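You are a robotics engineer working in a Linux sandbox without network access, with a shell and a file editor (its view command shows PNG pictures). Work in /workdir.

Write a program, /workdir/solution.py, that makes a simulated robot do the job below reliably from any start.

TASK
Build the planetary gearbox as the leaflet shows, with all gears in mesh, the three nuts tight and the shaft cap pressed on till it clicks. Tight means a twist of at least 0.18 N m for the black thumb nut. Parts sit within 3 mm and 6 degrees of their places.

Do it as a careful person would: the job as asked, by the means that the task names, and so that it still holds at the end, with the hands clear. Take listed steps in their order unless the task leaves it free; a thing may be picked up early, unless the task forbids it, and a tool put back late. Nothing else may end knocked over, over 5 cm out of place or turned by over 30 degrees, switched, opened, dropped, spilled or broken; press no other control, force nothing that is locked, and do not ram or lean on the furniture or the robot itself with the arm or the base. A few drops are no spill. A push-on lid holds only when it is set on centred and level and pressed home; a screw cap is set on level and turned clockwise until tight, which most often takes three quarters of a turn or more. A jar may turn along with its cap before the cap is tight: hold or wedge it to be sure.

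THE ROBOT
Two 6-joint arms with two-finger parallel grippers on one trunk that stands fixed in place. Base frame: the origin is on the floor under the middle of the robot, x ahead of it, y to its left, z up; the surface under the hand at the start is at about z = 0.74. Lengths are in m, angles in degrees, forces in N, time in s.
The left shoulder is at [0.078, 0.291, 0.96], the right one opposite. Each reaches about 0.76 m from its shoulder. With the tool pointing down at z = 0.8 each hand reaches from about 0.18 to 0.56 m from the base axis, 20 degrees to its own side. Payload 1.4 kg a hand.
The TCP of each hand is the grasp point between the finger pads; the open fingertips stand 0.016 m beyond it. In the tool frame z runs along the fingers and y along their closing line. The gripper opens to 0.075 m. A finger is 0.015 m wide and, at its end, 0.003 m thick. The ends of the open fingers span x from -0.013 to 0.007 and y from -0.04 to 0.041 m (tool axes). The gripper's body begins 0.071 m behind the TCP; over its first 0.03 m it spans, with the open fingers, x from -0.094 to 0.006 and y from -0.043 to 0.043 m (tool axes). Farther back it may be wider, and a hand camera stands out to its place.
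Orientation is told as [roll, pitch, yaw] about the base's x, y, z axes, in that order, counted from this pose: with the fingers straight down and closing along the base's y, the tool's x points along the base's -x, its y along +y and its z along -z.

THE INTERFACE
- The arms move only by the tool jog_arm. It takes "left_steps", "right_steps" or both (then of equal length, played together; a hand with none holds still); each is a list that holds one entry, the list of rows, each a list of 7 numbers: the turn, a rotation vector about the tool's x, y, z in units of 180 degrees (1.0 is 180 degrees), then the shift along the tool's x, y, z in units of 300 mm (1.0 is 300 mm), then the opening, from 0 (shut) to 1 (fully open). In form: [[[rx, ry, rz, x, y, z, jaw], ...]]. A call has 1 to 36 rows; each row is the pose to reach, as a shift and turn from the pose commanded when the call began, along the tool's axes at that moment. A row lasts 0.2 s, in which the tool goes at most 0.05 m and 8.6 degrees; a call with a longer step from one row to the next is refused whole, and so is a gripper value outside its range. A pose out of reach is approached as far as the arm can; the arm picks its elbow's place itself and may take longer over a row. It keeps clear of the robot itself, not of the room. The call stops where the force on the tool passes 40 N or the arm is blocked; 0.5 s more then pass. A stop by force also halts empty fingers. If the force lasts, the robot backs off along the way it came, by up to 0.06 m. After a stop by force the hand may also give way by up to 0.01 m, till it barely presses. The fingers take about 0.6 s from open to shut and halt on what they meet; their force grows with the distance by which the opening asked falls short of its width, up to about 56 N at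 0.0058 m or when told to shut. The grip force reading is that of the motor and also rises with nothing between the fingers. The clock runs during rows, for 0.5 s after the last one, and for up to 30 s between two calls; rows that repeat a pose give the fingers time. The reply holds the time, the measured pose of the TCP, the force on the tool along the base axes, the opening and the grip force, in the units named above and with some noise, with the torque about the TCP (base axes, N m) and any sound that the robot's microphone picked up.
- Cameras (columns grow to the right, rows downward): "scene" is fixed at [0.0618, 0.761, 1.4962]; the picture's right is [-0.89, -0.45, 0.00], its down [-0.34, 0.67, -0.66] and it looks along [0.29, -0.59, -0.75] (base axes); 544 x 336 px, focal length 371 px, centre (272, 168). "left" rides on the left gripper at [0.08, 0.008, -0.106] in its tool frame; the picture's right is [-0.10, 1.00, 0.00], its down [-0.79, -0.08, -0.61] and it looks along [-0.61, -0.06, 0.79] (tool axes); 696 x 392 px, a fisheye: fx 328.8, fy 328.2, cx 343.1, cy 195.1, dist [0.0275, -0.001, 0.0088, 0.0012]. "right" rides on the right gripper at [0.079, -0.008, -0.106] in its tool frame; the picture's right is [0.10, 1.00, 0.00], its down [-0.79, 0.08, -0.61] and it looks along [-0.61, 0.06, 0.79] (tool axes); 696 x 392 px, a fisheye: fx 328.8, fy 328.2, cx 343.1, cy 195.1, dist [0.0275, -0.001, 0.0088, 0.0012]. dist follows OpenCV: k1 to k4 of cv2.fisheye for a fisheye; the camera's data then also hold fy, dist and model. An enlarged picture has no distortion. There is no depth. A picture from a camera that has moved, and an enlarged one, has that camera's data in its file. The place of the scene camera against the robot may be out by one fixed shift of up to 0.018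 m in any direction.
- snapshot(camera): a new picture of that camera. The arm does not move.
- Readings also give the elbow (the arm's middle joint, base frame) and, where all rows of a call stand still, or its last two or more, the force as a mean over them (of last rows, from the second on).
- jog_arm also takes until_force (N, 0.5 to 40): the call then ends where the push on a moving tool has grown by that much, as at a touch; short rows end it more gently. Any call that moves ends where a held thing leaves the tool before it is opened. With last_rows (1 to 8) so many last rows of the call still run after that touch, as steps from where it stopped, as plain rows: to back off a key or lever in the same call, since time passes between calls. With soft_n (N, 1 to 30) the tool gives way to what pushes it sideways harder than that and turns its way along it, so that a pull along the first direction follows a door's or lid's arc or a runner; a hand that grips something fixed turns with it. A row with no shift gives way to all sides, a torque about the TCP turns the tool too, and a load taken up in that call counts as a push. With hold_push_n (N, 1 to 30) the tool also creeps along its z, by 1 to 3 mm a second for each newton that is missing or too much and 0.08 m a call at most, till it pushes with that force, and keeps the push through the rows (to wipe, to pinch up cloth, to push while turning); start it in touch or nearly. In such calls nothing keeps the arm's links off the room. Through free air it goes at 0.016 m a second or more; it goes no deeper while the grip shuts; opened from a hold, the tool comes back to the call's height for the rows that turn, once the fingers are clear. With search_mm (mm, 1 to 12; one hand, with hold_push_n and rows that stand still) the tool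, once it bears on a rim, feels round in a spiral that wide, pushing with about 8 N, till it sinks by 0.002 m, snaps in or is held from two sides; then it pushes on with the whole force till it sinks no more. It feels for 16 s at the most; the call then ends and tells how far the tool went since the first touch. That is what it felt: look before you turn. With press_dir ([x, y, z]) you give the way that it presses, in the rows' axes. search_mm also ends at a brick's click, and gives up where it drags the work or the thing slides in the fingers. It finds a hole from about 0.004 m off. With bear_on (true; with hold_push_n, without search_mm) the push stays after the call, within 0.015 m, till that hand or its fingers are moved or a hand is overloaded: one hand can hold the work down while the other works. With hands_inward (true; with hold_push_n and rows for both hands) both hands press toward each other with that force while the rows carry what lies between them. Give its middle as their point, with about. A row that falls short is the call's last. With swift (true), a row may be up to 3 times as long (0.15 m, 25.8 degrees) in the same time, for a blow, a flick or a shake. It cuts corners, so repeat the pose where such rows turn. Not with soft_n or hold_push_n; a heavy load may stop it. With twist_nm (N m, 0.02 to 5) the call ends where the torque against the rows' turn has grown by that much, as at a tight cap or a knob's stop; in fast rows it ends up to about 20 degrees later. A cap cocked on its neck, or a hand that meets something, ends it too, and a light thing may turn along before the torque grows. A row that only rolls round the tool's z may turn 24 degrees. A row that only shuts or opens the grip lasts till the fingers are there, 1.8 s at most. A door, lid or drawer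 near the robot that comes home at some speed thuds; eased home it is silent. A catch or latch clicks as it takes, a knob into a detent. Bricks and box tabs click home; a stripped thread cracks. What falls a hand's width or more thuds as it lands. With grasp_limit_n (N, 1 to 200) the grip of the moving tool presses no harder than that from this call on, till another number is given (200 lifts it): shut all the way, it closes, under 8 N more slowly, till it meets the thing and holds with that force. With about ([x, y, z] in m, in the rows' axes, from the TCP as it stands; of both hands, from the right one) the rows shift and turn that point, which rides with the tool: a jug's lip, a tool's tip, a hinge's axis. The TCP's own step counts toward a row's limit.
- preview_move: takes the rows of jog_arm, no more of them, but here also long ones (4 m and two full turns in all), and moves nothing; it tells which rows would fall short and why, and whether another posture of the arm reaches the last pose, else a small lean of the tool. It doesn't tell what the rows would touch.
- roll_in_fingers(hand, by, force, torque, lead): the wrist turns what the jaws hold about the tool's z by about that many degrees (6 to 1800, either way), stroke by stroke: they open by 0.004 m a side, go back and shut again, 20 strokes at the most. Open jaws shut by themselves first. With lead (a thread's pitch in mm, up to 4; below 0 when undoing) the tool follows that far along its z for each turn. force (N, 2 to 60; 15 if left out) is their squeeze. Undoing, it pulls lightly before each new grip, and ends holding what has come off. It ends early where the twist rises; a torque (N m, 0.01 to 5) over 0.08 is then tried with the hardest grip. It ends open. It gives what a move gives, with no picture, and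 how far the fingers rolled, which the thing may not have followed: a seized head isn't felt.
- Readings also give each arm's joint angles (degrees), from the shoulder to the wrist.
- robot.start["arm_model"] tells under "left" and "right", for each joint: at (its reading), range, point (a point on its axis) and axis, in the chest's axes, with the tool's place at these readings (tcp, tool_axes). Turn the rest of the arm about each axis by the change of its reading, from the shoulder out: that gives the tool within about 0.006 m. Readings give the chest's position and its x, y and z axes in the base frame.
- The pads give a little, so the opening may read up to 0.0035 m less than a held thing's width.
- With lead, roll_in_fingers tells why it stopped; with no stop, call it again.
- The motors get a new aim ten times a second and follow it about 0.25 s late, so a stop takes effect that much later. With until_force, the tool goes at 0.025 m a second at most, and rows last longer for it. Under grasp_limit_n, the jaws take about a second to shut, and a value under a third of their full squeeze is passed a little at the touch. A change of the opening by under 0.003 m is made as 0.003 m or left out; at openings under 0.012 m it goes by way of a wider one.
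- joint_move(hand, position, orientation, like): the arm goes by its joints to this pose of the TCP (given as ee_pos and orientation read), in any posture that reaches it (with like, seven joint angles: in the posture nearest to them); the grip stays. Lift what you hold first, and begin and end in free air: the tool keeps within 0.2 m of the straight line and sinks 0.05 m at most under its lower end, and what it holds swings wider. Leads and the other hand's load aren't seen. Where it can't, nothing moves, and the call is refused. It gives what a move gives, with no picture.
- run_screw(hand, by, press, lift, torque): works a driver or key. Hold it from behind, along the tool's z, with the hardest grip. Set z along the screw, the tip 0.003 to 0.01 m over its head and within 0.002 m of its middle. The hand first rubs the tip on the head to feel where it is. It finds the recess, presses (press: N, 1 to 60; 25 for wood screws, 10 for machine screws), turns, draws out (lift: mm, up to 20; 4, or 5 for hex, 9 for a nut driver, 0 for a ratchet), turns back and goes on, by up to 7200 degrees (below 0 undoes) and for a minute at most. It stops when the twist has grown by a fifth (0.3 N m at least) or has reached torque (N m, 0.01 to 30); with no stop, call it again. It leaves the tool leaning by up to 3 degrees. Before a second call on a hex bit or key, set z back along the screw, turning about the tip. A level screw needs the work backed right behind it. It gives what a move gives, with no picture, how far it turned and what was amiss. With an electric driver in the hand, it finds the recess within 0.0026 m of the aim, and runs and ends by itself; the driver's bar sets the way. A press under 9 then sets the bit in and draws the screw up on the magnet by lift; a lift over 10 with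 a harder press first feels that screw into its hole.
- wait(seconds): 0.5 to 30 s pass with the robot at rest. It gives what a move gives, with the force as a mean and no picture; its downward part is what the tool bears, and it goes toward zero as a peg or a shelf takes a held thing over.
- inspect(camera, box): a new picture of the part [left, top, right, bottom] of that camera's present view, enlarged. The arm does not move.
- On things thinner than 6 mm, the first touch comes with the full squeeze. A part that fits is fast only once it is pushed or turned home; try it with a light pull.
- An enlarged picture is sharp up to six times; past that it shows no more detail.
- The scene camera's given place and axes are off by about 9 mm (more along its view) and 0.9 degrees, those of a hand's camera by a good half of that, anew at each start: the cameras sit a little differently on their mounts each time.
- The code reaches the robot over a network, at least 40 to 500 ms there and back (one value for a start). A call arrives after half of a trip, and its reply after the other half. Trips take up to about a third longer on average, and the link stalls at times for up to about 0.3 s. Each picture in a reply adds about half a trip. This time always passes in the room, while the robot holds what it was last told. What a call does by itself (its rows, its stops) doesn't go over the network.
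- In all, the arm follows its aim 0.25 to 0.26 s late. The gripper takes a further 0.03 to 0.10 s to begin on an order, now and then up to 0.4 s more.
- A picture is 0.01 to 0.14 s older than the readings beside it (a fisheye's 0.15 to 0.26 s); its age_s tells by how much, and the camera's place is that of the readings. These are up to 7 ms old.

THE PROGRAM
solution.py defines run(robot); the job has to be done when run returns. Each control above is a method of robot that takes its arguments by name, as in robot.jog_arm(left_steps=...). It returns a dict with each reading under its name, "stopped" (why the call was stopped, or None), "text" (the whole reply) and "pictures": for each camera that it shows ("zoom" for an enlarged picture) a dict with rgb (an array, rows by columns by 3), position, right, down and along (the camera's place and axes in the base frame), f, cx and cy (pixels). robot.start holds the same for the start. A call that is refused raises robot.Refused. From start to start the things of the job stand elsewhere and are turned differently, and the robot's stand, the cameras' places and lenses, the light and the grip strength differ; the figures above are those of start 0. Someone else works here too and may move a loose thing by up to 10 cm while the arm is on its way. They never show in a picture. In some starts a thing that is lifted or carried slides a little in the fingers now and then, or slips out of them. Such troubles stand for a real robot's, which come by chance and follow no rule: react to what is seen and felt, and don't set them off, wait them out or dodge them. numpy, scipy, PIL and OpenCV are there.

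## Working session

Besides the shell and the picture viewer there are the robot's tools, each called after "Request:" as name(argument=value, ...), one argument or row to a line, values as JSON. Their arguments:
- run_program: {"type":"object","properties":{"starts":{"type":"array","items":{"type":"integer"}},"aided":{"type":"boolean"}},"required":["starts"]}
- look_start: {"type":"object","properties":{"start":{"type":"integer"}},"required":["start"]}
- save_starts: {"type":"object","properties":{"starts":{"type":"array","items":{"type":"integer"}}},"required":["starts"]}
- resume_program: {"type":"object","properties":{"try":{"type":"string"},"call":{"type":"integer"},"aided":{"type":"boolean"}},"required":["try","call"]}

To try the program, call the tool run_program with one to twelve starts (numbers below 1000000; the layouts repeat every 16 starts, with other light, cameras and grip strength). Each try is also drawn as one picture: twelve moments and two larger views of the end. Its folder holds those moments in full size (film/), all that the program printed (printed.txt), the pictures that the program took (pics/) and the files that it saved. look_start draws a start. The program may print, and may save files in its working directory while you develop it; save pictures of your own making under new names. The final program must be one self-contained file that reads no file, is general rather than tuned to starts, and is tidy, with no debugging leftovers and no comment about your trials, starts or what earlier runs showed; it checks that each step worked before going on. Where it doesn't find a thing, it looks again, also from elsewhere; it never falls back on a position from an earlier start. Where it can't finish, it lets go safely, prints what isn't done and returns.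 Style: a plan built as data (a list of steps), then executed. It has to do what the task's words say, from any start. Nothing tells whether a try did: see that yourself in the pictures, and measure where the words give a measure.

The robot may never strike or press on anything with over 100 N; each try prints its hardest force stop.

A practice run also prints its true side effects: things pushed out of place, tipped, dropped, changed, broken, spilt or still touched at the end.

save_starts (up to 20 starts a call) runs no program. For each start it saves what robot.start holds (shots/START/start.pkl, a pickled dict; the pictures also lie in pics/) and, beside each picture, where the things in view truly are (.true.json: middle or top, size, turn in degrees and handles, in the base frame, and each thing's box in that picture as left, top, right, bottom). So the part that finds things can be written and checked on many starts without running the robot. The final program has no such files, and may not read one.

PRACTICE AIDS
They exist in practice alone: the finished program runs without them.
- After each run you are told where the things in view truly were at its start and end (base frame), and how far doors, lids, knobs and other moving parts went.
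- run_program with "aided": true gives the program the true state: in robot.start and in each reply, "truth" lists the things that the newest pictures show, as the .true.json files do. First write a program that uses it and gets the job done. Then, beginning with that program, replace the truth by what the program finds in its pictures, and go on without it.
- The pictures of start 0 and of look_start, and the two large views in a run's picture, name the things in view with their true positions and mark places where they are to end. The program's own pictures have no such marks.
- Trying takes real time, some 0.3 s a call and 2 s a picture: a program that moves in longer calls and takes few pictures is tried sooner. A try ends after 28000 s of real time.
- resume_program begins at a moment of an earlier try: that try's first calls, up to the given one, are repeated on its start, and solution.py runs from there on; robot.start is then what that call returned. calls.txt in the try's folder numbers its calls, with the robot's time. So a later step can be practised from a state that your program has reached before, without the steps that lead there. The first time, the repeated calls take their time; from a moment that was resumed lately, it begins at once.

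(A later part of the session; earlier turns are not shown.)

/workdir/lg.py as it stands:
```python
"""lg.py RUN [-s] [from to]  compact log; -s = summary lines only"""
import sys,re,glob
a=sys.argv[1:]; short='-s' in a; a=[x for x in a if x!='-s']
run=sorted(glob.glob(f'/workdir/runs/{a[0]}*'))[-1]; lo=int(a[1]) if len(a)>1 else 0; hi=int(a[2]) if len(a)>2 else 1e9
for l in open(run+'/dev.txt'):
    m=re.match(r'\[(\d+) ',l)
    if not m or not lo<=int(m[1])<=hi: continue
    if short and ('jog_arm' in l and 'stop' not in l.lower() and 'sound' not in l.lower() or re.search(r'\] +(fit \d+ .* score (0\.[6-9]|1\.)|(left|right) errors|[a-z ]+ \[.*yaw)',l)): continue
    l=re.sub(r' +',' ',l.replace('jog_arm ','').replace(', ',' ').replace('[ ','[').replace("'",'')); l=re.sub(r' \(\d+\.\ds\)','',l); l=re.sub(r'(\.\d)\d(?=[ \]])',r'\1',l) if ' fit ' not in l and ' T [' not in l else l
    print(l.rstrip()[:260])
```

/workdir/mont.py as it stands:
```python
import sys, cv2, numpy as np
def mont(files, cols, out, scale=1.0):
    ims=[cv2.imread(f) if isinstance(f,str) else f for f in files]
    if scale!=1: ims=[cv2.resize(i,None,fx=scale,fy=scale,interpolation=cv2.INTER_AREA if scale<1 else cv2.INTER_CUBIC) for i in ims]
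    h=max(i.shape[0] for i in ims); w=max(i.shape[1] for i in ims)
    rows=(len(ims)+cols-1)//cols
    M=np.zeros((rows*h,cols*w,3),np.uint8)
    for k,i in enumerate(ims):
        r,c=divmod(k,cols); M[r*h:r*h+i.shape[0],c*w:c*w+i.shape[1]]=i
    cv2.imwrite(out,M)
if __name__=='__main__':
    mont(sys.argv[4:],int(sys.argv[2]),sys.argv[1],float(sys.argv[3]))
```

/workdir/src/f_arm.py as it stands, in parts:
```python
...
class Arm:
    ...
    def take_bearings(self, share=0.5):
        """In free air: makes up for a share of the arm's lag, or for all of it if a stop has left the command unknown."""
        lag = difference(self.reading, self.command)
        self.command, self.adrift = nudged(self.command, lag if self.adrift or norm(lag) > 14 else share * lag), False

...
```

Request:
run_program(
  starts=[23,24,25,26,27,28,29,34,36,37],
)

```text
start 23: the program ran to its end; ended at 1879 s after 731 calls; force stops 0; side effects: none; picture: runs/033_start23/film.png
truly, at the start (base frame, m): gearbox base middle [0.487, 0.207, 0.795], turned -95.0 degrees; red planet carrier middle [0.33, 0.434, 0.758], turned -90.0 degrees; yellow planet carrier middle [0.499, 0.414, 0.767], turned -115.0 degrees; ring gear middle [0.374, 0.589, 0.758], turned -128.0 degrees; planet gear middle [0.33, 0.037, 0.753], turned -90.0 degrees; planet gear middle [0.33, -0.031, 0.753], turned -73.0 degrees; planet gear middle [0.329, -0.099, 0.753], turned -56.0 degrees; ring gear middle [0.523, 0.577, 0.758], turned -100.0 degrees; planet gear middle [0.398, 0.033, 0.753], turned -81.0 degrees; planet gear middle [0.398, -0.035, 0.753], turned -64.0 degrees; planet gear middle [0.397, -0.103, 0.753], turned -47.0 degrees; sun gear middle [0.332, -0.173, 0.767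], turned -90.0 degrees; gearbox bridge middle [0.505, -0.139, 0.748], turned -82.0 degrees; crank handle middle [0.558, -0.01, 0.76], turned 49.0 degrees; white spacer middle [0.403, 0.492, 0.749], turned -100.0 degrees; white spacer middle [0.417, 0.441, 0.749], turned -100.0 degrees
truly, at the end (base frame, m): gearbox base middle [0.383, 0.213, 0.795], turned -98.0 degrees; red planet carrier middle [0.375, 0.214, 0.768], turned -93.0 degrees; yellow planet carrier middle [0.377, 0.209, 0.787], turned -52.0 degrees; ring gear middle [0.378, 0.207, 0.778], turned 142.0 degrees; planet gear middle [0.353, 0.215, 0.773], turned -16.0 degrees; planet gear middle [0.399, 0.238, 0.773], turned -105.0 degrees; planet gear middle [0.379, 0.243, 0.801], turned -99.0 degrees; ring gear middle [0.391, 0.212, 0.806], turned -98.0 degrees; planet gear middle [0.396, 0.186, 0.773], turned -76.0 degrees; planet gear middle [0.411, 0.202, 0.801], turned -9.0 degrees; planet gear middle [0.359, 0.195, 0.801], turned 51.0 degrees; sun gear middle [0.383, 0.213, 0.815], turned -36.0 degrees; gearbox bridge middle [0.398, 0.211, 0.824], turned -98.0 degrees; crank handle middle [0.381, 0.197, 0.844], turned -96.0 degrees; white spacer middle [0.36, 0.27, 0.759], turned 101.0 degrees; white spacer middle [0.445, 0.205, 0.759], turned -37.0 degrees
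139 the red carrier on the shaft : the red carrier isn't seen where it was
259 a lower planet : the gearbox isn't seen where it was
steps done 26 of 26 cpu 295

start 24: the program ran to its end; ended at 1771 s after 795 calls; force stops 0; side effects: none; picture: runs/033_start24/film.png
truly, at the start (base frame, m): gearbox base middle [0.365, 0.061, 0.795], turned 93.0 degrees; red planet carrier middle [0.307, 0.234, 0.758], turned -79.0 degrees; yellow planet carrier middle [0.477, 0.246, 0.767], turned -104.0 degrees; ring gear middle [0.321, 0.393, 0.758], turned -117.0 degrees; planet gear middle [0.304, -0.107, 0.753], turned -100.0 degrees; planet gear middle [0.292, -0.174, 0.753], turned -83.0 degrees; planet gear middle [0.28, -0.241, 0.753], turned -66.0 degrees; ring gear middle [0.47, 0.411, 0.758], turned -89.0 degrees; planet gear middle [0.37, -0.123, 0.753], turned -91.0 degrees; planet gear middle [0.358, -0.19, 0.753], turned -74.0 degrees; planet gear middle [0.346, -0.257, 0.753], turned -57.0 degrees; sun gear middle [0.27, -0.315, 0.767], turned -100.0 degrees; gearbox bridge middle [0.445, -0.311, 0.748], turned -92.0 degrees; crank handle middle [0.517, -0.207, 0.76], turned 122.0 degrees; white spacer middle [0.368, 0.304, 0.749], turned -89.0 degrees; white spacer middle [0.391, 0.257, 0.749], turned -89.0 degrees
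truly, at the end (base frame, m): gearbox base middle [0.332, 0.069, 0.795], turned 65.0 degrees; red planet carrier middle [0.331, 0.077, 0.768], turned -174.0 degrees; yellow planet carrier middle [0.325, 0.072, 0.787], turned -115.0 degrees; ring gear middle [0.324, 0.072, 0.806], turned 66.0 degrees; planet gear middle [0.329, 0.099, 0.773], turned -114.0 degrees; planet gear middle [0.356, 0.086, 0.801], turned 9.0 degrees; planet gear middle [0.334, 0.039, 0.801], turned -82.0 degrees; ring gear middle [0.338, 0.074, 0.778], turned -54.0 degrees; planet gear middle [0.359, 0.057, 0.773], turned 156.0 degrees; planet gear middle [0.305, 0.082, 0.801], turned -82.0 degrees; sun gear middle [0.332, 0.069, 0.815], turned -149.0 degrees; gearbox bridge middle [0.344, 0.078, 0.824], turned -54.0 degrees; crank handle middle [0.346, 0.077, 0.844], turned 30.0 degrees; white spacer middle [0.383, 0.104, 0.759], turned 9.0 degrees; white spacer middle [0.276, 0.095, 0.759], turned -37.0 degrees; white spacer middle [0.338, 0.007, 0.759], turned -29.0 degrees
255 a lower planet : the planet isn't seen where it was
717 the crank : the crank doesn't slide on
759 the cap on the shaft : the cap doesn't sit in its seat
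steps done 26 of 26 cpu 264

start 25: the program ran to its end; ended at 575 s after 225 calls; force stops 0; side effects: none; picture: runs/033_start25/film.png
truly, at the start (base frame, m): gearbox base middle [0.469, 0.001, 0.795], turned -103.0 degrees; red planet carrier middle [0.294, 0.225, 0.758], turned -87.0 degrees; yellow planet carrier middle [0.464, 0.214, 0.767], turned -112.0 degrees; ring gear middle [0.33, 0.381, 0.758], turned -125.0 degrees; planet gear middle [0.287, -0.16, 0.753], turned -90.0 degrees; planet gear middle [0.287, -0.228, 0.753], turned -73.0 degrees; planet gear middle [0.287, -0.296, 0.753], turned -56.0 degrees; ring gear middle [0.48, 0.378, 0.758], turned -97.0 degrees; planet gear middle [0.355, -0.164, 0.753], turned -81.0 degrees; planet gear middle [0.355, -0.232, 0.753], turned -64.0 degrees; planet gear middle [0.355, -0.3, 0.753], turned -47.0 degrees; sun gear middle [0.29, -0.37, 0.767], turned -90.0 degrees; gearbox bridge middle [0.462, -0.335, 0.748], turned -82.0 degrees; crank handle middle [0.502, -0.179, 0.76], turned -94.0 degrees; white spacer middle [0.364, 0.287, 0.749], turned -97.0 degrees; white spacer middle [0.381, 0.236, 0.749], turned -97.0 degrees
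truly, at the end (base frame, m): gearbox base middle [0.323, 0.008, 0.795], turned -108.0 degrees; red planet carrier middle [0.323, 0.0, 0.768], turned -1.0 degrees; yellow planet carrier middle [0.464, 0.214, 0.767], turned -112.0 degrees; ring gear middle [0.33, 0.382, 0.758], turned -125.0 degrees; planet gear middle [0.281, -0.162, 0.753], turned -89.0 degrees; planet gear middle [0.287, -0.228, 0.753], turned -73.0 degrees; planet gear middle [0.287, -0.296, 0.753], turned -56.0 degrees; ring gear middle [0.331, 0.005, 0.778], turned -108.0 degrees; planet gear middle [0.355, -0.164, 0.753], turned -80.0 degrees; planet gear middle [0.356, -0.231, 0.753], turned -64.0 degrees; planet gear middle [0.356, -0.3, 0.753], turned -46.0 degrees; sun gear middle [0.29, -0.37, 0.767], turned -90.0 degrees; gearbox bridge middle [0.462, -0.335, 0.748], turned -82.0 degrees; crank handle middle [0.502, -0.179, 0.76], turned -94.0 degrees; white spacer middle [0.277, -0.034, 0.759], turned -95.0 degrees; white spacer middle [0.382, -0.012, 0.759], turned -59.0 degrees
180 a lower planet : the fingers met something beside the planet
186 a lower planet : the fingers met something beside the planet
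192 a lower planet : the fingers met something beside the planet
198 a lower planet : the fingers met something beside the planet
203 a lower planet : the planet doesn't lie as it did
209 a lower planet : the fingers met something beside the planet
215 a lower planet : the fingers met something beside the planet
222 a lower planet : the fingers met something beside the planet
steps done 7 of 26 cpu 99

start 26: the program ran to its end; ended at 2854 s after 1277 calls; force stops 0; side effects: none; picture: runs/033_start26/film.png
truly, at the start (base frame, m): gearbox base middle [0.529, 0.043, 0.795], turned -97.0 degrees; red planet carrier middle [0.406, 0.23, 0.758], turned -78.0 degrees; yellow planet carrier middle [0.576, 0.244, 0.767], turned -103.0 degrees; ring gear middle [0.419, 0.39, 0.758], turned -116.0 degrees; planet gear middle [0.387, -0.11, 0.753], turned -90.0 degrees; planet gear middle [0.387, -0.178, 0.753], turned -73.0 degrees; planet gear middle [0.387, -0.246, 0.753], turned -56.0 degrees; ring gear middle [0.567, 0.409, 0.758], turned -88.0 degrees; planet gear middle [0.455, -0.114, 0.753], turned -81.0 degrees; planet gear middle [0.455, -0.182, 0.753], turned -64.0 degrees; planet gear middle [0.455, -0.25, 0.753], turned -47.0 degrees; sun gear middle [0.39, -0.32, 0.767], turned -90.0 degrees; gearbox bridge middle [0.562, -0.285, 0.748], turned -82.0 degrees; crank handle middle [0.602, -0.129, 0.76], turned -94.0 degrees; white spacer middle [0.466, 0.302, 0.749], turned -88.0 degrees; white spacer middle [0.49, 0.254, 0.749], turned -88.0 degrees
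truly, at the end (base frame, m): gearbox base middle [0.421, 0.053, 0.795], turned -110.0 degrees; yellow planet carrier middle [0.424, 0.06, 0.787], turned 159.0 degrees; ring gear middle [0.429, 0.051, 0.778], turned -110.0 degrees; planet gear middle [0.392, 0.049, 0.801], turned -138.0 degrees; ring gear middle [0.415, 0.049, 0.806], turned 130.0 degrees; planet gear middle [0.44, 0.03, 0.801], turned 164.0 degrees; sun gear middle [0.421, 0.053, 0.815], turned 6.0 degrees; gearbox bridge middle [0.418, 0.069, 0.824], turned 10.0 degrees; crank handle middle [0.415, 0.038, 0.844], turned -113.0 degrees; white spacer middle [0.479, 0.032, 0.759], turned 5.0 degrees; white spacer middle [0.374, 0.013, 0.759], turned -128.0 degrees; black thumb nut middle [0.479, 0.032, 0.835], turned -93.0 degrees; black thumb nut middle [0.41, 0.114, 0.835], turned -131.0 degrees; black thumb nut middle [0.374, 0.013, 0.835], turned -135.0 degrees; ring gear tray middle [0.495, 0.334, 0.747], turned -88.0 degrees; small gear tray middle [0.495, -0.225, 0.747], turned -90.0 degrees
676 the cap on the shaft : the cap doesn't sit in its seat
725 the cap on the shaft : the cap doesn't sit in its seat
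819 the cap on the shaft : a cap isn't to be found
910 the cap on the shaft : a cap isn't to be found
1003 the cap on the shaft : a cap isn't to be found
1091 the cap on the shaft : a cap isn't to be found
1184 the cap on the shaft : a cap isn't to be found
1275 the cap on the shaft : a cap isn't to be found
steps done 24 of 26 cpu 338

start 27: the program ran to its end; ended at 1667 s after 710 calls; force stops 0; side effects: none; picture: runs/033_start27/film.png
truly, at the start (base frame, m): gearbox base middle [0.416, 0.053, 0.795], turned -95.0 degrees; red planet carrier middle [0.304, 0.283, 0.758], turned -80.0 degrees; yellow planet carrier middle [0.474, 0.291, 0.767], turned -105.0 degrees; ring gear middle [0.322, 0.442, 0.758], turned -118.0 degrees; planet gear middle [0.287, -0.11, 0.753], turned -90.0 degrees; planet gear middle [0.287, -0.178, 0.753], turned -73.0 degrees; planet gear middle [0.287, -0.246, 0.753], turned -56.0 degrees; ring gear middle [0.471, 0.456, 0.758], turned -90.0 degrees; planet gear middle [0.355, -0.114, 0.753], turned -81.0 degrees; planet gear middle [0.355, -0.182, 0.753], turned -64.0 degrees; planet gear middle [0.355, -0.25, 0.753], turned -47.0 degrees; sun gear middle [0.29, -0.32, 0.767], turned -90.0 degrees; gearbox bridge middle [0.462, -0.285, 0.748], turned -82.0 degrees; crank handle middle [0.494, -0.127, 0.76], turned 161.0 degrees; white spacer middle [0.367, 0.352, 0.749], turned -90.0 degrees; white spacer middle [0.388, 0.304, 0.749], turned -90.0 degrees
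truly, at the end (base frame, m): gearbox base middle [0.338, 0.048, 0.795], turned -105.0 degrees; red planet carrier middle [0.338, 0.04, 0.768], turned 3.0 degrees; yellow planet carrier middle [0.345, 0.051, 0.787], turned 114.0 degrees; ring gear middle [0.336, 0.055, 0.806], turned 15.0 degrees; planet gear middle [0.363, 0.063, 0.773], turned -139.0 degrees; planet gear middle [0.365, 0.059, 0.801], turned 28.0 degrees; planet gear middle [0.335, 0.017, 0.801], turned 117.0 degrees; ring gear middle [0.345, 0.045, 0.778], turned -105.0 degrees; planet gear middle [0.311, 0.061, 0.773], turned 161.0 degrees; planet gear middle [0.314, 0.065, 0.801], turned 178.0 degrees; planet gear middle [0.339, 0.017, 0.773], turned 130.0 degrees; sun gear middle [0.338, 0.047, 0.815], turned 19.0 degrees; gearbox bridge middle [0.334, 0.062, 0.824], turned 15.0 degrees; crank handle middle [0.326, 0.058, 0.844], turned 138.0 degrees; white spacer middle [0.322, 0.107, 0.759], turned 101.0 degrees; white spacer middle [0.398, 0.032, 0.759], turned -20.0 degrees
305 an upper planet : the planet isn't seen where it was
steps done 26 of 26 cpu 210

start 28: the program ran to its end; ended at 1515 s after 664 calls; force stops 0; side effects: none; picture: runs/033_start28/film.png
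truly, at the start (base frame, m): gearbox base middle [0.388, 0.109, 0.795], turned -87.0 degrees; red planet carrier middle [0.309, 0.269, 0.758], turned -78.0 degrees; yellow planet carrier middle [0.479, 0.285, 0.767], turned -103.0 degrees; ring gear middle [0.32, 0.429, 0.758], turned -116.0 degrees; planet gear middle [0.278, -0.065, 0.753], turned -92.0 degrees; planet gear middle [0.275, -0.133, 0.753], turned -75.0 degrees; planet gear middle [0.272, -0.201, 0.753], turned -58.0 degrees; ring gear middle [0.468, 0.45, 0.758], turned -88.0 degrees; planet gear middle [0.346, -0.072, 0.753], turned -83.0 degrees; planet gear middle [0.343, -0.139, 0.753], turned -66.0 degrees; planet gear middle [0.34, -0.207, 0.753], turned -49.0 degrees; sun gear middle [0.272, -0.275, 0.767], turned -92.0 degrees; gearbox bridge middle [0.446, -0.247, 0.748], turned -84.0 degrees; crank handle middle [0.703, -0.173, 0.756], turned -118.0 degrees; white spacer middle [0.369, 0.341, 0.749], turned -88.0 degrees; white spacer middle [0.393, 0.294, 0.749], turned -88.0 degrees
truly, at the end (base frame, m): gearbox base middle [0.319, 0.113, 0.795], turned -95.0 degrees; red planet carrier middle [0.312, 0.116, 0.768], turned -108.0 degrees; yellow planet carrier middle [0.312, 0.113, 0.787], turned -84.0 degrees; ring gear middle [0.316, 0.121, 0.806], turned 25.0 degrees; planet gear middle [0.326, 0.084, 0.773], turned -100.0 degrees; planet gear middle [0.291, 0.123, 0.773], turned -40.0 degrees; planet gear middle [0.29, 0.111, 0.801], turned 3.0 degrees; ring gear middle [0.327, 0.113, 0.778], turned -95.0 degrees; planet gear middle [0.342, 0.134, 0.773], turned -160.0 degrees; planet gear middle [0.337, 0.089, 0.801], turned -56.0 degrees; planet gear middle [0.332,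 0.141, 0.801], turned -86.0 degrees; sun gear middle [0.32, 0.113, 0.815], turned 7.0 degrees; gearbox bridge middle [0.313, 0.128, 0.824], turned 25.0 degrees; crank handle middle [0.313, 0.098, 0.844], turned -113.0 degrees; white spacer middle [0.294, 0.169, 0.759], turned -68.0 degrees; white spacer middle [0.381, 0.108, 0.759], turned -48.0 degrees
steps done 26 of 26 cpu 194

start 29: the program ran to its end; ended at 1717 s after 716 calls; force stops 0; side effects: none; picture: runs/033_start29/film.png
truly, at the start (base frame, m): gearbox base middle [0.441, 0.083, 0.795], turned 0.0 degrees; red planet carrier middle [0.338, 0.303, 0.758], turned -82.0 degrees; yellow planet carrier middle [0.509, 0.307, 0.767], turned -107.0 degrees; ring gear middle [0.36, 0.462, 0.758], turned -120.0 degrees; planet gear middle [0.337, -0.06, 0.753], turned -90.0 degrees; planet gear middle [0.337, -0.128, 0.753], turned -73.0 degrees; planet gear middle [0.337, -0.196, 0.753], turned -56.0 degrees; ring gear middle [0.509, 0.472, 0.758], turned -92.0 degrees; planet gear middle [0.405, -0.064, 0.753], turned -81.0 degrees; planet gear middle [0.405, -0.132, 0.753], turned -64.0 degrees; planet gear middle [0.405, -0.2, 0.753], turned -47.0 degrees; sun gear middle [0.34, -0.27, 0.767], turned -90.0 degrees; gearbox bridge middle [0.512, -0.235, 0.748], turned -82.0 degrees; crank handle middle [0.546, -0.098, 0.76], turned -35.0 degrees; white spacer middle [0.402, 0.371, 0.749], turned -92.0 degrees; white spacer middle [0.423, 0.322, 0.749], turned -92.0 degrees
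truly, at the end (base frame, m): gearbox base middle [0.407, 0.056, 0.795], turned -43.0 degrees; red planet carrier middle [0.403, 0.05, 0.768], turned -32.0 degrees; yellow planet carrier middle [0.414, 0.056, 0.787], turned 90.0 degrees; ring gear middle [0.412, 0.062, 0.806], turned -42.0 degrees; planet gear middle [0.391, 0.031, 0.773], turned -123.0 degrees; planet gear middle [0.392, 0.031, 0.801], turned -128.0 degrees; planet gear middle [0.392, 0.082, 0.801], turned -38.0 degrees; ring gear middle [0.41, 0.049, 0.778], turned -163.0 degrees; planet gear middle [0.437, 0.056, 0.773], turned 177.0 degrees; planet gear middle [0.436, 0.056, 0.801], turned -157.0 degrees; sun gear middle [0.407, 0.056, 0.815], turned 129.0 degrees; gearbox bridge middle [0.412, 0.041, 0.824], turned -163.0 degrees; crank handle middle [0.412, 0.072, 0.844], turned 72.0 degrees; white spacer middle [0.448, 0.102, 0.759], turned 55.0 degrees; white spacer middle [0.425, -0.002, 0.759], turned -85.0 degrees; white spacer middle [0.347, 0.069, 0.759], turned -133.0 degrees
625 tightening a nut : the gearbox isn't seen where it was
642 tightening a nut : the gearbox isn't seen where it was
steps done 26 of 26 cpu 338

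start 34: the program ran to its end; ended at 2462 s after 1014 calls; force stops 0; side effects: none; picture: runs/033_start34/film.png
truly, at the start (base frame, m): gearbox base middle [0.342, 0.106, 0.795], turned 15.0 degrees; red planet carrier middle [0.258, 0.319, 0.758], turned -80.0 degrees; yellow planet carrier middle [0.428, 0.326, 0.767], turned -105.0 degrees; ring gear middle [0.276, 0.479, 0.758], turned -118.0 degrees; planet gear middle [0.237, -0.06, 0.753], turned -90.0 degrees; planet gear middle [0.237, -0.128, 0.753], turned -73.0 degrees; planet gear middle [0.237, -0.196, 0.753], turned -56.0 degrees; ring gear middle [0.426, 0.491, 0.758], turned -90.0 degrees; planet gear middle [0.305, -0.064, 0.753], turned -81.0 degrees; planet gear middle [0.305, -0.132, 0.753], turned -64.0 degrees; planet gear middle [0.305, -0.2, 0.753], turned -47.0 degrees; sun gear middle [0.24, -0.27, 0.767], turned -90.0 degrees; gearbox bridge middle [0.412, -0.235, 0.748], turned -82.0 degrees; crank handle middle [0.44, -0.076, 0.76], turned -70.0 degrees; white spacer middle [0.321, 0.388, 0.749], turned -90.0 degrees; white spacer middle [0.342, 0.34, 0.749], turned -90.0 degrees
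truly, at the end (base frame, m): gearbox base middle [0.335, 0.112, 0.795], turned 24.0 degrees; red planet carrier middle [0.338, 0.106, 0.768], turned 23.0 degrees; yellow planet carrier middle [0.343, 0.111, 0.787], turned 80.0 degrees; ring gear middle [0.331, 0.119, 0.806], turned 24.0 degrees; planet gear middle [0.305, 0.116, 0.773], turned -5.0 degrees; planet gear middle [0.315, 0.089, 0.801], turned 62.0 degrees; ring gear middle [0.343, 0.112, 0.778], turned -96.0 degrees; planet gear middle [0.347, 0.085, 0.773], turned -64.0 degrees; planet gear middle [0.364, 0.107, 0.801], turned 1.0 degrees; planet gear middle [0.325, 0.141, 0.801], turned 123.0 degrees; sun gear middle [0.335, 0.112, 0.815], turned 69.0 degrees; gearbox bridge middle [0.328, 0.126, 0.824], turned 24.0 degrees; crank handle middle [0.329, 0.097, 0.844], turned -112.0 degrees; white spacer middle [0.396, 0.105, 0.759], turned -130.0 degrees; white spacer middle [0.31, 0.169, 0.759], turned 43.0 degrees; black thumb nut middle [0.397, 0.105, 0.835], turned -149.0 degrees
294 a lower planet : a planet isn't to be found
388 a lower planet : a planet isn't to be found
476 a lower planet : the planet isn't seen where it was
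966 the crank : the crank doesn't slide on
steps done 26 of 26 cpu 274

start 36: the program ran to its end; ended at 1740 s after 665 calls; force stops 0; side effects: none; picture: runs/033_start36/film.png
truly, at the start (base frame, m): gearbox base middle [0.511, 0.107, 0.795], turned -160.0 degrees; red planet carrier middle [0.33, 0.287, 0.758], turned -81.0 degrees; yellow planet carrier middle [0.5, 0.292, 0.767], turned -106.0 degrees; ring gear middle [0.35, 0.446, 0.758], turned -119.0 degrees; planet gear middle [0.33, -0.057, 0.753], turned -94.0 degrees; planet gear middle [0.325, -0.125, 0.753], turned -77.0 degrees; planet gear middle [0.321, -0.192, 0.753], turned -60.0 degrees; ring gear middle [0.499, 0.457, 0.758], turned -91.0 degrees; planet gear middle [0.397, -0.065, 0.753], turned -85.0 degrees; planet gear middle [0.393, -0.133, 0.753], turned -68.0 degrees; planet gear middle [0.389, -0.201, 0.753], turned -51.0 degrees; sun gear middle [0.319, -0.267, 0.767], turned -94.0 degrees; gearbox bridge middle [0.494, -0.242, 0.748], turned -86.0 degrees; crank handle middle [0.543, -0.09, 0.76], turned -98.0 degrees; white spacer middle [0.394, 0.355, 0.749], turned -91.0 degrees; white spacer middle [0.415, 0.306, 0.749], turned -91.0 degrees
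truly, at the end (base frame, m): gearbox base middle [0.328, 0.109, 0.795], turned 179.0 degrees; red planet carrier middle [0.327, 0.117, 0.768], turned -169.0 degrees; yellow planet carrier middle [0.321, 0.107, 0.787], turned -73.0 degrees; ring gear middle [0.335, 0.114, 0.778], turned -61.0 degrees; planet gear middle [0.357, 0.1, 0.773], turned -56.0 degrees; planet gear middle [0.35, 0.089, 0.801], turned -36.0 degrees; planet gear middle [0.3, 0.101, 0.801], turned -128.0 degrees; ring gear middle [0.328, 0.102, 0.806], turned 179.0 degrees; planet gear middle [0.323, 0.139, 0.773], turned -114.0 degrees; planet gear middle [0.335, 0.138, 0.801], turned 83.0 degrees; sun gear middle [0.328, 0.109, 0.815], turned 161.0 degrees; gearbox bridge middle [0.342, 0.117, 0.824], turned -61.0 degrees; crank handle middle [0.331, 0.093, 0.844], turned -79.0 degrees; white spacer middle [0.327, 0.047, 0.759], turned -71.0 degrees; white spacer middle [0.382, 0.139, 0.759], turned -19.0 degrees; white spacer middle [0.276, 0.142, 0.759], turned -39.0 degrees
steps done 26 of 26 cpu 289

start 37: the program ran to its end; ended at 1821 s after 727 calls; force stops 0; side effects: none; picture: runs/033_start37/film.png
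truly, at the start (base frame, m): gearbox base middle [0.58, 0.16, 0.795], turned -19.0 degrees; red planet carrier middle [0.38, 0.371, 0.758], turned -87.0 degrees; yellow planet carrier middle [0.55, 0.359, 0.767], turned -112.0 degrees; ring gear middle [0.417, 0.528, 0.758], turned -125.0 degrees; planet gear middle [0.384, -0.012, 0.753], turned -92.0 degrees; planet gear middle [0.382, -0.08, 0.753], turned -75.0 degrees; planet gear middle [0.38, -0.148, 0.753], turned -58.0 degrees; ring gear middle [0.566, 0.523, 0.758], turned -97.0 degrees; planet gear middle [0.452, -0.018, 0.753], turned -83.0 degrees; planet gear middle [0.45, -0.086, 0.753], turned -66.0 degrees; planet gear middle [0.447, -0.154, 0.753], turned -49.0 degrees; sun gear middle [0.38, -0.222, 0.767], turned -92.0 degrees; gearbox bridge middle [0.554, -0.192, 0.748], turned -84.0 degrees; crank handle middle [0.591, -0.041, 0.76], turned 6.0 degrees; white spacer middle [0.451, 0.433, 0.749], turned -97.0 degrees; white spacer middle [0.467, 0.382, 0.749], turned -97.0 degrees
truly, at the end (base frame, m): gearbox base middle [0.411, 0.166, 0.795], turned -26.0 degrees; red planet carrier middle [0.407, 0.172, 0.768], turned -145.0 degrees; yellow planet carrier middle [0.403, 0.165, 0.787], turned -84.0 degrees; ring gear middle [0.415, 0.159, 0.778], turned -146.0 degrees; planet gear middle [0.44, 0.168, 0.773], turned 3.0 degrees; planet gear middle [0.393, 0.19, 0.773], turned -28.0 degrees; planet gear middle [0.381, 0.163, 0.801], turned 29.0 degrees; ring gear middle [0.415, 0.159, 0.806], turned -146.0 degrees; planet gear middle [0.398, 0.139, 0.773], turned 33.0 degrees; planet gear middle [0.423, 0.193, 0.801], turned -90.0 degrees; planet gear middle [0.429, 0.142, 0.801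], turned -32.0 degrees; sun gear middle [0.411, 0.166, 0.815], turned -15.0 degrees; gearbox bridge middle [0.419, 0.153, 0.824], turned -146.0 degrees; crank handle middle [0.415, 0.15, 0.844], turned -76.0 degrees; white spacer middle [0.35, 0.162, 0.759], turned 63.0 degrees; white spacer middle [0.445, 0.114, 0.759], turned 110.0 degrees
174 the lower ring gear : the ring doesn't lie as it did
636 the crank : the grip on the crank missed
642 the crank : the crank doesn't lie as it did
649 the crank : the grip on the crank missed
655 the crank : the crank doesn't lie as it did
steps done 26 of 26 cpu 388
```

```bash
cd /workdir
python lg.py 033_start25 170 205 | grep -vE ' crept' | cut -c1-170; ls runs/033_start25/fits | grep -E 'c17[0-9]|c18[0-9]'
```

```text
[170 388s] left 9 {until_force: 28} [333.8 52.2 864. ] [-0.4 -10.7 -21.8] F [1.1 0.2 0.5] T [0.03 0.02 0.02] gap 5.9 51.9
[170 388s] lag [-0.4 0.8 0.4] [-0.1 0.0 0.0]
[170 388s] lower 68.0 [-0.6 0.5 -0.4 -0.1 0.0 0.0]
[171 388s] fit 124 l base score 0.90 n 1302 d [0.16 0.79 -0.06 0.01 0.02 0.08] at [324.69 10.65 739.82] yaw -17.3
[171 388s] fit 125 l ring score 0.86 n 761 d [-0.02 -0.01 0.08 -0.08 0.06 0.04] at [324.12 10.74 831.9 ] yaw -17.4
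[171 388s] entered [-0.6 0.3 0.0 -0.3 -0.0 -0.0]
[172 393s] left 16 {until_force: 28} [334.3 51.8 796.5] [-0.1 -10.7 -21.9] F [-0.7 1.3 0.3] T [0.0 0.04 0.03] gap 5.9 52.1
[172 393s] lag [-0.1 0.4 -0.4] [0.0 0.0 -0. ]
[172 393s] lower 0.5416888560603637 [-0.4 0.5 -0.5 0.0 0.0 0. ]
[173 394s] left 1 [334.2 52. 796.3] [-0.1 -10.7 -21.9] F [0.3 -0.3 0.4] T [0.02 0.03 0.01] gap 13.9 0.0
[174 397s] left 10 [334.1 52.9 889.7] [-0.1 -10.6 -21.9] F [0.7 -0.3 -1.2] T [-0.03 -0.02 0.01] gap 13.9 0.1
[174 397s] lag [-0.2 0.1 -1.5] [0.0 0.1 0. ]
[175 397s] fit 126 l base score 0.85 n 869 d [0.05 0.19 0.24 0.01 -0.02 0.04] at [324.64 10.42 740.11] yaw -17.3
[175 397s] fit 127 l ring score 0.87 n 967 d [0.32 0.45 0.04 -0.1 0.01 -0.05] at [325. 10.67 763.92] yaw -17.4
[175 397s] sits ring [0.2 0.3 0.0 -0.0 0.0 -0. ]
[175 397s] STEP 7 a lower planet
[175 397s] WAY (right 10 31) cost 0.9 None
[176 406s] left 13 [270.2 441.1 963.1] [-0.6 -1.7 26.4] F [-1.7 -1.5 -2.1] T [0.05 0.01 0.05] gap 13.9 0.0
[176 406s] lag [-0.2 0.7 -0.9] [0.1 -0.4 0.1]
[177 410s] right 16 [354.2 -226.6 790.2] [-0.9 -9.0 -73.2] F [0.4 0.0 1.5] T [0.05 0.02 0.02] gap 31.4 0.0
[177 410s] lag [-0.8 1.4 1.6] [0.3 0.3 0.1]
[179 410s] fit 128 r planet score 0.29 n 538 d [-3.89 -2.37 -0.32 -0.13 0.41 -0.14] at [352.28 -233.48 741.92] yaw -3.5
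[179 410s] fit 129 r planet score 0.77 n 535 d [-3.87 -6.49 -0.43 -0.09 -0.17 -0.3 ] at [352.06 -237.59 741.81] yaw -3.7
[180 415s] right 8 {until_force: 30} [352. -232. 769.5] [-0.2 -8.9 -73.5] F [-0.5 -1.2 5.5] T [0.01 -0.05 0.04] gap 31.4 0.1 stopped in row 7 (right hand): the force on t
[180 415s] lag [0. 0. 0.] [0. 0. 0.]
[180 415s] TROUBLE Trouble(the fingers met something beside the planet)
[180 415s] STEP 7 a lower planet 1
[181 418s] right 11 [353. -231.7 874.4] [-0.3 -8.9 -73.7] F [0.3 -0.4 -1.5] T [0.05 -0.01 -0.01] gap 31.4 0.1
[181 418s] lag [-1.2 0.3 -2.7] [-0.0 0.1 -0.2]
[182 424s] right 23 [330.7 22.7 882.9] [1.7 4.7 54.5] F [1.9 1.2 0.1] T [-0.03 -0.03 -0.01] gap 31.4 0.1
[182 424s] lag [0.2 -1.8 -0.4] [-0.2 0.0 -0.1 ]
[183 424s] fit 130 r base score 0.77 n 2066 d [-0.94 2.27 -1.6 0.12 0.06 0.12] at [324.37 12.79 738.31] yaw -17.2
[183 424s] WAY (right 10 31) cost 0.9 None
[184 433s] right 17 [357.5 -237.3 789.4] [-1.0 -10.8 16.3] F [0.6 -0.8 0.8] T [-0.04 0.02 0.03] gap 31.4 0.1
[184 433s] lag [1.3 0.5 0.9] [-0.4 -0.1 -0.1]
[185 433s] fit 131 r planet score 0.22 n 543 d [-0.03 0.8 -0.74 0.02 0.02 -0.04] at [351.34 -236.6 741.97] yaw -3.8
[185 433s] fit 132 r planet score 0.77 n 530 d [7.47 8.06 -0.4 0.05 -0.07 0.17] at [359.3 -229.85 742.31] yaw -3.6
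[186 437s] right 8 {until_force: 30} [362.9 -230.3 769.7] [-0.3 -10.5 16.7] F [0.9 0.3 6.4] T [0.09 0.09 -0.02] gap 31.4 0.0 stopped in row 7 (right hand): the force on t
[186 437s] lag [0. 0. 0.] [0. 0. 0.]
[186 437s] TROUBLE Trouble(the fingers met something beside the planet)
[186 437s] STEP 7 a lower planet 2
[187 440s] right 11 [364. -230.3 873.3] [-0.3 -10.5 16.7] F [-0.8 -0.4 -2.3] T [0.02 -0.06 -0.02] gap 31.4 0.2
[187 440s] lag [-0.7 0.0 -3.3] [0. 0. 0.]
[188 444s] right 13 [331.1 25.1 884. ] [1.6 4.3 54.6] F [-3.3 -3.9 -1.3] T [-0.01 -0.02 -0.02] gap 31.4 0.1
[188 444s] lag [0.8 -1.0 1.6] [0. -0.2 -0.1]
[189 444s] fit 133 r base score 0.77 n 2051 d [-0.5 0.3 -0.55 0. 0.07 0.07] at [323.97 11.47 739.01] yaw -17.3
[189 444s] WAY (right 10 31) cost 0.9 None
[190 455s] right 25 [357.5 -299.4 790.2] [-0.3 -10.2 -56.4] F [0.1 0.0 1.2] T [0.0 -0.04 -0.01] gap 31.4 0.0
[190 455s] lag [0.3 -0.4 1.2] [0.0 -0.1 0.0]
[191 455s] fit 134 r planet score 0.24 n 544 d [0.55 -0.31 -0.62 -0.03 0. 0.03] at [357.45 -300.01 742.48] yaw 13.5
[191 455s] fit 135 r planet score 0.79 n 542 d [-5.1 -5.1 -0.73 -0.05 -0.1 -0.25] at [353.07 -305.98 742.38] yaw 13.2
[192 459s] right 8 {until_force: 30} [352.9 -303.7 769.7] [-0.2 -10.0 -56.4] F [-0.5 -0.7 7.8] T [0.01 -0.07 -0.05] gap 31.4 0.0 stopped in row 8 (right hand): the force 
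[192 459s] lag [0. 0. 0.] [0. 0. 0.]
[192 459s] TROUBLE Trouble(the fingers met something beside the planet)
[192 459s] STEP 7 a lower planet 3
[193 462s] right 11 [353.9 -304. 874.8] [-0.3 -10.0 -56.4] F [0.2 -0.3 -1.1] T [0.04 -0.02 -0.01] gap 31.4 0.1
[193 462s] lag [-0.7 -0.7 -2.2] [-0.0 0.0 -0.0]
[194 467s] right 21 [331.3 28. 882.8] [1.8 4.3 54.6] F [-1.3 -0.4 0.1] T [-0.01 0.01 -0.03] gap 31.4 0.1
[194 467s] lag [1.2 1.7 0.7] [0.1 -0.0 -0.1]
[195 467s] fit 136 r base score 0.77 n 1993 d [0.26 0.07 -0.24 0.02 0.03 -0.07] at [324.59 11.1 739.28] yaw -17.4
[195 467s] WAY (right 10 31) cost 0.9 None
[196 477s] right 19 [359.3 -309. 790.1] [-1.9 -10.6 33.6] F [-0.6 0.7 1.6] T [-0.04 0.04 0.04] gap 31.4 0.1
[196 477s] lag [0.6 -0.2 1.0] [-0.3 -0.3 0.1 ]
[197 477s] fit 137 r planet score 0.25 n 543 d [0.36 0.59 -0.74 -0. 0.03 0.02] at [352.96 -304.72 742.33] yaw 13.3
[197 477s] fit 138 r planet score 0.77 n 528 d [9.37 8.64 -0.82 0.17 -0.12 0.54] at [359.88 -294.82 742.24] yaw 13.8
[198 481s] right 9 {until_force: 30} [364.8 -300. 769.5] [-1.1 -10.5 33.9] F [-1.9 -0.7 5.9] T [0.11 0.04 -0.02] gap 31.4 0.2 stopped in row 8 (right hand): the force on 
[198 481s] lag [0. 0. 0.] [0. 0. 0.]
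[198 481s] TROUBLE Trouble(the fingers met something beside the planet)
[198 481s] STEP 7 a lower planet 4
[199 484s] right 11 [366.2 -300.3 873.5] [-0.9 -10.3 33.9] F [1.1 -0.4 -1.4] T [-0.01 -0.04 -0.03] gap 31.4 0.0
[199 484s] lag [-0.2 -0.6 -3.3] [0.0 0.2 0.0]
[200 488s] right 15 [329.5 26. 883.2] [1.6 4.3 54.9] F [-3.8 -3.9 -1.4] T [0.01 0.0 -0.02] gap 31.4 0.0
[200 488s] lag [-0.6 -0.1 1.2 ] [0.0 -0.2 0.1]
[201 488s] fit 139 r base score 0.75 n 2051 d [-0.27 0.08 -0.23 -0.02 0.03 0.05] at [324.09 11.25 739.29] yaw -17.3
[201 488s] WAY (right 10 31) cost 0.9 None
[202 499s] right 25 [360.3 -292.5 791.6] [0.0 -10.1 -56.1] F [1.1 0.3 0.8] T [0.02 0.01 -0.04] gap 31.4 0.0
[202 499s] lag [0.7 2.1 2.7] [0.2 -0.2 0.1]
[203 499s] fit 140 r planet score 0.26 n 542 d [0.77 -0.81 -0.55 -0.04 0.01 -0.07] at [360.26 -295.97 742.48] yaw 13.7
[203 499s] fit 141 r planet score 0.77 n 539 d [-8.08 -8.57 -0.94 -0.11 -0.05 0.17] at [353.51 -305.62 742.09] yaw 14.0
[203 499s] TROUBLE Trouble("the planet doesnt lie as it did")
[203 499s] STEP 7 a lower planet 5
[204 503s] right 10 [361.1 -290.8 875.4] [-0.1 -10.0 -56.0] F [0.1 -1.5 -2.3] T [-0.03 -0.02 0.03] gap 31.4 0.1
[204 503s] lag [-0.2 0.1 -1.5 ] [0.0 0.1 0.0]
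[205 508s] right 21 [328.1 25.5 880.2] [1.8 4.6 54.5] F [0.4 0.3 -0.3] T [0.01 0.03 -0.03] gap 31.4 0.0
[205 508s] lag [-1.9 -0.6 -1.7] [-0.1 0.1 -0.2]
0124_c171_base_0.90.jpg
0125_c171_ring_0.86.jpg
0126_c175_base_0.85.jpg
0127_c175_ring_0.87.jpg
0128_c179_planet_0.29.jpg
0129_c179_planet_0.77.jpg
0130_c183_base_0.77.jpg
0131_c185_planet_0.22.jpg
0132_c185_planet_0.77.jpg
0133_c189_base_0.77.jpg
```

```bash
cd /workdir && python lg.py 033_start25 0 34 | grep -vE ' crept| lag |colour' | cut -c1-150 | tail -42; for s in 23 24 25 26 27 28 29 34 36 37; do echo $s; grep -E 'errors' runs/033_start$s/dev.txt | head -2 | sed -E 's/ +/ /g; s/sd \[[^]]*\]//; s/\] \[.*//' ; done; python mont.py v/m.png 5 0.5 runs/033_start*/fits/0000_tips_right*
```

```text
[11 13s] fit 1 r ring score 0.19 n 806 d [43.24 -24.99 -1.16 -0.97 -0.06 -33.75] at [496.84 -344.4 741.34] yaw -33.7
[11 13s] fit 2 r bridge score 0.94 n 696 d [13.15 -2.23 -13.1 -0.19 -0.65 12.97] at [474.31 -325.23 729.4 ] yaw 13.0
[11 13s] fit 3 r bridge score 0.95 n 696 d [-0.01 0.01 -13.08 -0.24 -0.61 0. ] at [474.29 -325.23 729.42] yaw 13.0
[12 13s] fit 4 r red carrier score 0.17 n 765 d [-8.59 1.89 -13.19 -0.27 0.09 -50.5 ] at [496.21 -164.64 729.31] yaw -50.5
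[12 13s] fit 5 r crank score 0.86 n 425 d [ 2.75 19.48 -0.56 0.26 -0.07 -88.98] at [506.66 -147.23 741.94] yaw -89.0
[12 13s] fit 6 r crank score 0.86 n 425 d [-0.04 0.09 -0.68 0.11 0.18 0.05] at [506.75 -147.19 741.82] yaw -88.9
[13 13s] fit 7 r planet score 0.81 n 611 d [3.31 0.18 -1.54 -0.05 -0.21 1.36] at [365.49 -230.47 740.96] yaw 1.4
[13 13s] fit 8 r planet score 0.81 n 611 d [0. -0. -1.55 -0.06 -0.2 0. ] at [365.5 -230.47 740.95] yaw 1.4
[14 13s] fit 9 r planet score 0.78 n 592 d [2.77 -0.42 -0.82 -0.08 -0.14 18.41] at [371.35 -298.35 741.68] yaw 18.4
[14 13s] fit 10 r planet score 0.78 n 592 d [-0. -0. -0.83 -0.11 -0.11 -0.01] at [371.35 -298.35 741.67] yaw 18.4
[15 13s] fit 11 r nut score 0.85 n 243 d [-0.62 3.46 2.53 -0.02 -0.07 -9.47] at [375.7 -383.41 745.03] yaw -9.5
[15 13s] fit 12 r nut score 0.85 n 243 d [-0. 0. 2.53 -0.02 -0.07 0. ] at [375.7 -383.41 745.03] yaw -9.5
[16 13s] fit 13 r planet score 0.75 n 607 d [3.39 2.5 -1.21 0.07 -0.13 14.41] at [358.55 -162.31 741.29] yaw 14.4
[16 13s] fit 14 r planet score 0.75 n 607 d [0.01 0. -1.23 0.04 -0.14 -0. ] at [358.56 -162.3 741.27] yaw 14.4
[17 13s] fit 15 r nut score 0.80 n 249 d [-2.85 1.57 2.9 0.03 -0.08 -9.71] at [430.1 -205.02 745.4 ] yaw -9.7
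[17 13s] fit 16 r nut score 0.80 n 249 d [-0. 0. 2.91 0.05 -0.08 0. ] at [430.09 -205.02 745.41] yaw -9.7
[18 13s] fit 17 r nut score 0.83 n 239 d [-2.84 -0.57 3.02 0.04 -0.05 20.21] at [429.46 -147.45 745.52] yaw 20.2
[18 13s] fit 18 r nut score 0.82 n 239 d [-0. -0. 3.02 0.03 -0.06 0. ] at [429.46 -147.45 745.52] yaw 20.2
[19 34s] right 16 [480.9 -339.7 891.1] [0.5 8.7 -73.4] F [2.0 -0.7 1.0] T [-0.07 0.01 -0.01] gap 74.9 0.0
[21 34s] fit 19 r bridge score 0.32 n 700 d [-8.45 -6.01 -4.12 -0.35 -0.4 -0.04] at [459.37 -334.14 737.08] yaw 13.3
[21 34s] fit 20 r planet score 0.29 n 612 d [-11.78 -2.85 4.36 0.33 -0.43 -0.37] at [360.13 -304.52 746.6 ] yaw 18.0
[21 34s] fit 21 r nut score 0.28 n 243 d [-15.08 -8.82 2.23 0.01 0.16 -0.07] at [359.86 -390.68 744.97] yaw -9.5
[22 39s] right 12 [401.4 -326. 881.5] [14.7 -15.6 -34.5] F [2.7 0.0 -0.4] T [-0.03 0.03 -0.02] gap 74.9 0.0
[23 39s] fit 22 r bridge score 0.93 n 692 d [-13.1 -11.18 1.02 -1.49 -0.51 -0.45] at [456.05 -340.25 742.23] yaw 12.9
[24 44s] right 15 [386.3 -319.5 880. ] [-16.5 -14.8 29.1] F [1.5 -0.1 -1.1] T [-0.02 -0.04 -0.02] gap 74.9 0.1
[25 44s] fit 23 r bridge score 0.94 n 676 d [4.7 2.52 2.38 0.02 -0.31 0.23] at [460.28 -328.71 743.9 ] yaw 9.4
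[25 44s] fit 24 r crank score 0.33 n 173 d [-0.1 0.12 -0.36 -0.02 0.05 0.06] at [507.97 -155.19 741.45] yaw -92.9
[25 44s] fit 25 r planet score 0.80 n 611 d [0.59 0.48 0.47 -0.07 0.21 -0.14] at [362.76 -295.56 742.7 ] yaw 14.2
[25 44s] fit 26 r nut score 0.74 n 247 d [-0.14 -0.63 0.13 -0.07 -0.08 -0.2 ] at [429.24 -206.99 743.1 ] yaw -13.6
[26 49s] right 12 [459. -320.1 893.3] [-0.3 9.7 69.5] F [-2.3 -1.2 -1.1] T [0.01 0.03 -0.01] gap 74.9 0.1
[27 49s] fit 27 r bridge score 0.86 n 652 d [-2.21 6.64 0.28 1.36 0.17 0.1 ] at [452.39 -323.43 742.34] yaw 9.6
[27 49s] fit 28 r crank score 0.81 n 415 d [-0.85 -0.24 -0.77 0.33 -0.19 0.06] at [509.78 -154.04 740.49] yaw -93.2
[27 49s] fit 29 r planet score 0.80 n 556 d [-0.22 1.18 -1.55 -0.03 -0.01 -0.07] at [362.04 -225.99 740.27] yaw -3.2
[27 49s] fit 30 r planet score 0.78 n 614 d [-0.04 0.64 -2.7 -0.1 -0.06 -0.06] at [362.7 -294.67 740.33] yaw 13.8
[27 49s] fit 31 r nut score 0.63 n 248 d [0.49 -0.65 0.52 -0.17 -0.15 -0.13] at [431.86 -208.36 742.65] yaw -14.5
[27 49s] fit 32 r nut score 0.48 n 246 d [0.46 -0.96 -0.43 -0.23 -0.12 -0.11] at [435.87 -150.44 742.51] yaw 15.6
[28 55s] right 12 [348.6 -212.4 995.7] [0.4 -0.1 21.3] F [3.1 1.2 1.1] T [-0.04 -0.03 0.01] gap 74.9 0.0
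[30 55s] tray 0.6740391391934741 [403.2 -267.7 737.0] 0.5394276399499418 None
[31 62s] right 10 [264.5 -448.8 956. ] [-0.9 -0.3 -25.4] F [-2.0 1.7 -1.2] T [-0.02 -0.01 -0.02] gap 74.9 0.1
[32 63s] left 1 [267.3 439.3 964.7] [0.2 -0.2 29.8] F [-1.0 -0.3 0.1] T [0.05 0.03 0.0] gap 74.9 0.0
[33 65s] left 7 [367. 383.6 966.4] [0.1 -0.2 16.6] F [-2.0 -0.9 -1.0] T [0.02 -0.03 -0.03] gap 74.9 0.0
[34 65s] mount left [ 0.0 -3.2 -14.1 -0.3 0.0 -0.0]
23
[71 135s] left errors [-5.79 0.59 2.1 0. -1.1 0.29 0.1 1.19 0.41 -0.98 -0.02 2.35 0.69 0.13]  mount [ 1.92 -1.44 -7.9 0.27 0.3 -0.46
[71 135s] right errors [ 0.2 0.43 -0.33 0.03 -0.5 0.18 0.07 0.68 -0.02 -0.29 0.23 2.66 0.53 -0.35]  mount [ 3.04 -2.68 -5.36 -0.09 -0.49 0.28
24
[107 184s] left errors [-8.18 3.89 2.24 0.39 -0.64 -0.1 -0.02 0.59 0.14 -2.55 1.45 0.27 0.4 0.1 ]  mount [ 5.02 -1.79 -2.72 -0.03 0.08 0.25
[107 184s] right errors [ 7.3 3.58 0.09 0.28 -0.68 -0.01 0.04 1.14 0.14 2.52 2.15 -0.63 0.67 1.83]  mount [-2.39 0.47 -0.08 -0.44 -0.04 0.38
25
[80 162s] left errors [ 5.38 0.8 -0.71 0.16 -0.2 0.4 0.15 0.02 0.1 1.22 -0.66 -2.78 0.77 -0.45]  mount [ 0.64 -3.73 -14.5 -0.36 -0.31 0.01
[80 162s] right errors [-0.08 -0.28 6.98 0.08 -1.75 0.04 0.01 0.48 0.13 1.23 0.16 5.03 2.42 -1.82]  mount [-7.34 -5.3 18.86 0.11 0.37 -0.59
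26
[92 167s] left errors [ 1.11 3.9 2.84 0.35 0.13 0.13 0.06 0.1 0.29 -0.21 2.1 -2. 0.71 0.31]  mount [-0.21 -1.85 -8.58 0.08 -0.01 0.29
[92 167s] right errors [-1.73 -1.48 0.61 0.04 -0.24 0.02 0. 0.45 -0.08 0.12 0.78 -0.3 0.65 0.54]  mount [-0.99 2.94 -2.94 0.49 0.13 -0.12
27
[86 157s] left errors [ 2.89 2.07 0.7 0.15 -0.41 -0.04 -0.02 0.55 0.29 1.53 -0.8 1.23 0.6 0.6 ]  mount [ 3.77 3.85 -0.06 -0.44 -0.02 0.04
[86 157s] right errors [ 2.49 -1.52 -0.42 0.02 -0.6 0.06 0.02 0.66 0.16 1.06 -0.95 2.16 0.67 0.91]  mount [-3.48 -0.43 -6.99 -0.3 -0.12 0.26
28
[81 142s] left errors [ 2.32 0.62 0.96 0.02 -0.7 0.23 0.12 0.57 0.29 -2.01 2.32 -0.72 0.5 0.39]  mount [-1. -3.51 -0.4 -0.18 -0.18 0.01
[81 142s] right errors [-8.13 2. 1.64 0.35 -0.45 -0.18 -0. 0.67 -0.12 -2.77 1.88 -4.22 0.59 0.69]  mount [-2.16 -1.67 0.95 -0.1 0.06 -0.29
29
[94 155s] left errors [ 4.65 -1.13 1.18 0.15 -0.57 -0.24 -0.1 0.71 -0.23 1.08 -1.06 0.12 0.93 1.04]  mount [ 0.52 0.62 -4.57 0.08 -0.1 -0.09
[94 155s] right errors [ 2.21 -2.33 -4.03 -0.06 -1.2 0.21 0.09 1.03 0.07 -0.7 -0.08 -1.03 0.14 0.15]  mount [ 2.72 -4.29 -1.52 -0.07 -0.08 -0.25
34
[106 209s] left errors [ 4.72 4. -1.28 -0.32 -0.98 -0.32 -0.11 0.92 0.21 2.41 -0.52 -0.32 0.83 0.13]  mount [-1.11 4.96 -5.43 -0.5 0.24 -0.12
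[106 209s] right errors [ 4.89 -2.29 -1.61 0.1 -0.46 -0.05 -0.05 0.58 0.05 2.75 -1.79 -1.49 0.74 0.49]  mount [-0.12 8.07 -1.78 -0.21 -0.35 0.21
36
[74 149s] left errors [-12.07 4.87 2.02 0.19 -0.37 -0.07 -0. 0.61 -0.29 -2.7 1.31 -1.52 0.78 0.12]  mount [-2.34 1.55 6.54 -0.11 0.38 0.02
[74 149s] right errors [ 7.8 -2.17 -3.41 -0.03 -0.35 -0.43 -0.18 0.41 -0.12 2.24 -1.06 0.31 0.85 -0.31]  mount [ 0.86 -0.09 6.43 0.79 -0.01 -0.63
37
[90 150s] left errors [ 6.32 0.61 0.3 0.08 -0.48 0.1 0.05 0.71 -0.14 1.3 1.24 0.73 0.89 -0.01]  mount [ 0.18 0.12 0.25 0.14 0.05 -0.06
[90 150s] right errors [-6.99 -1.52 0.03 0.22 -0.11 0.3 0.11 0.36 -0.41 -1.78 1.06 -1.44 0.38 1.09]  mount [-2.36 -2.84 3.23 -0.2 0.39 0.2 
```

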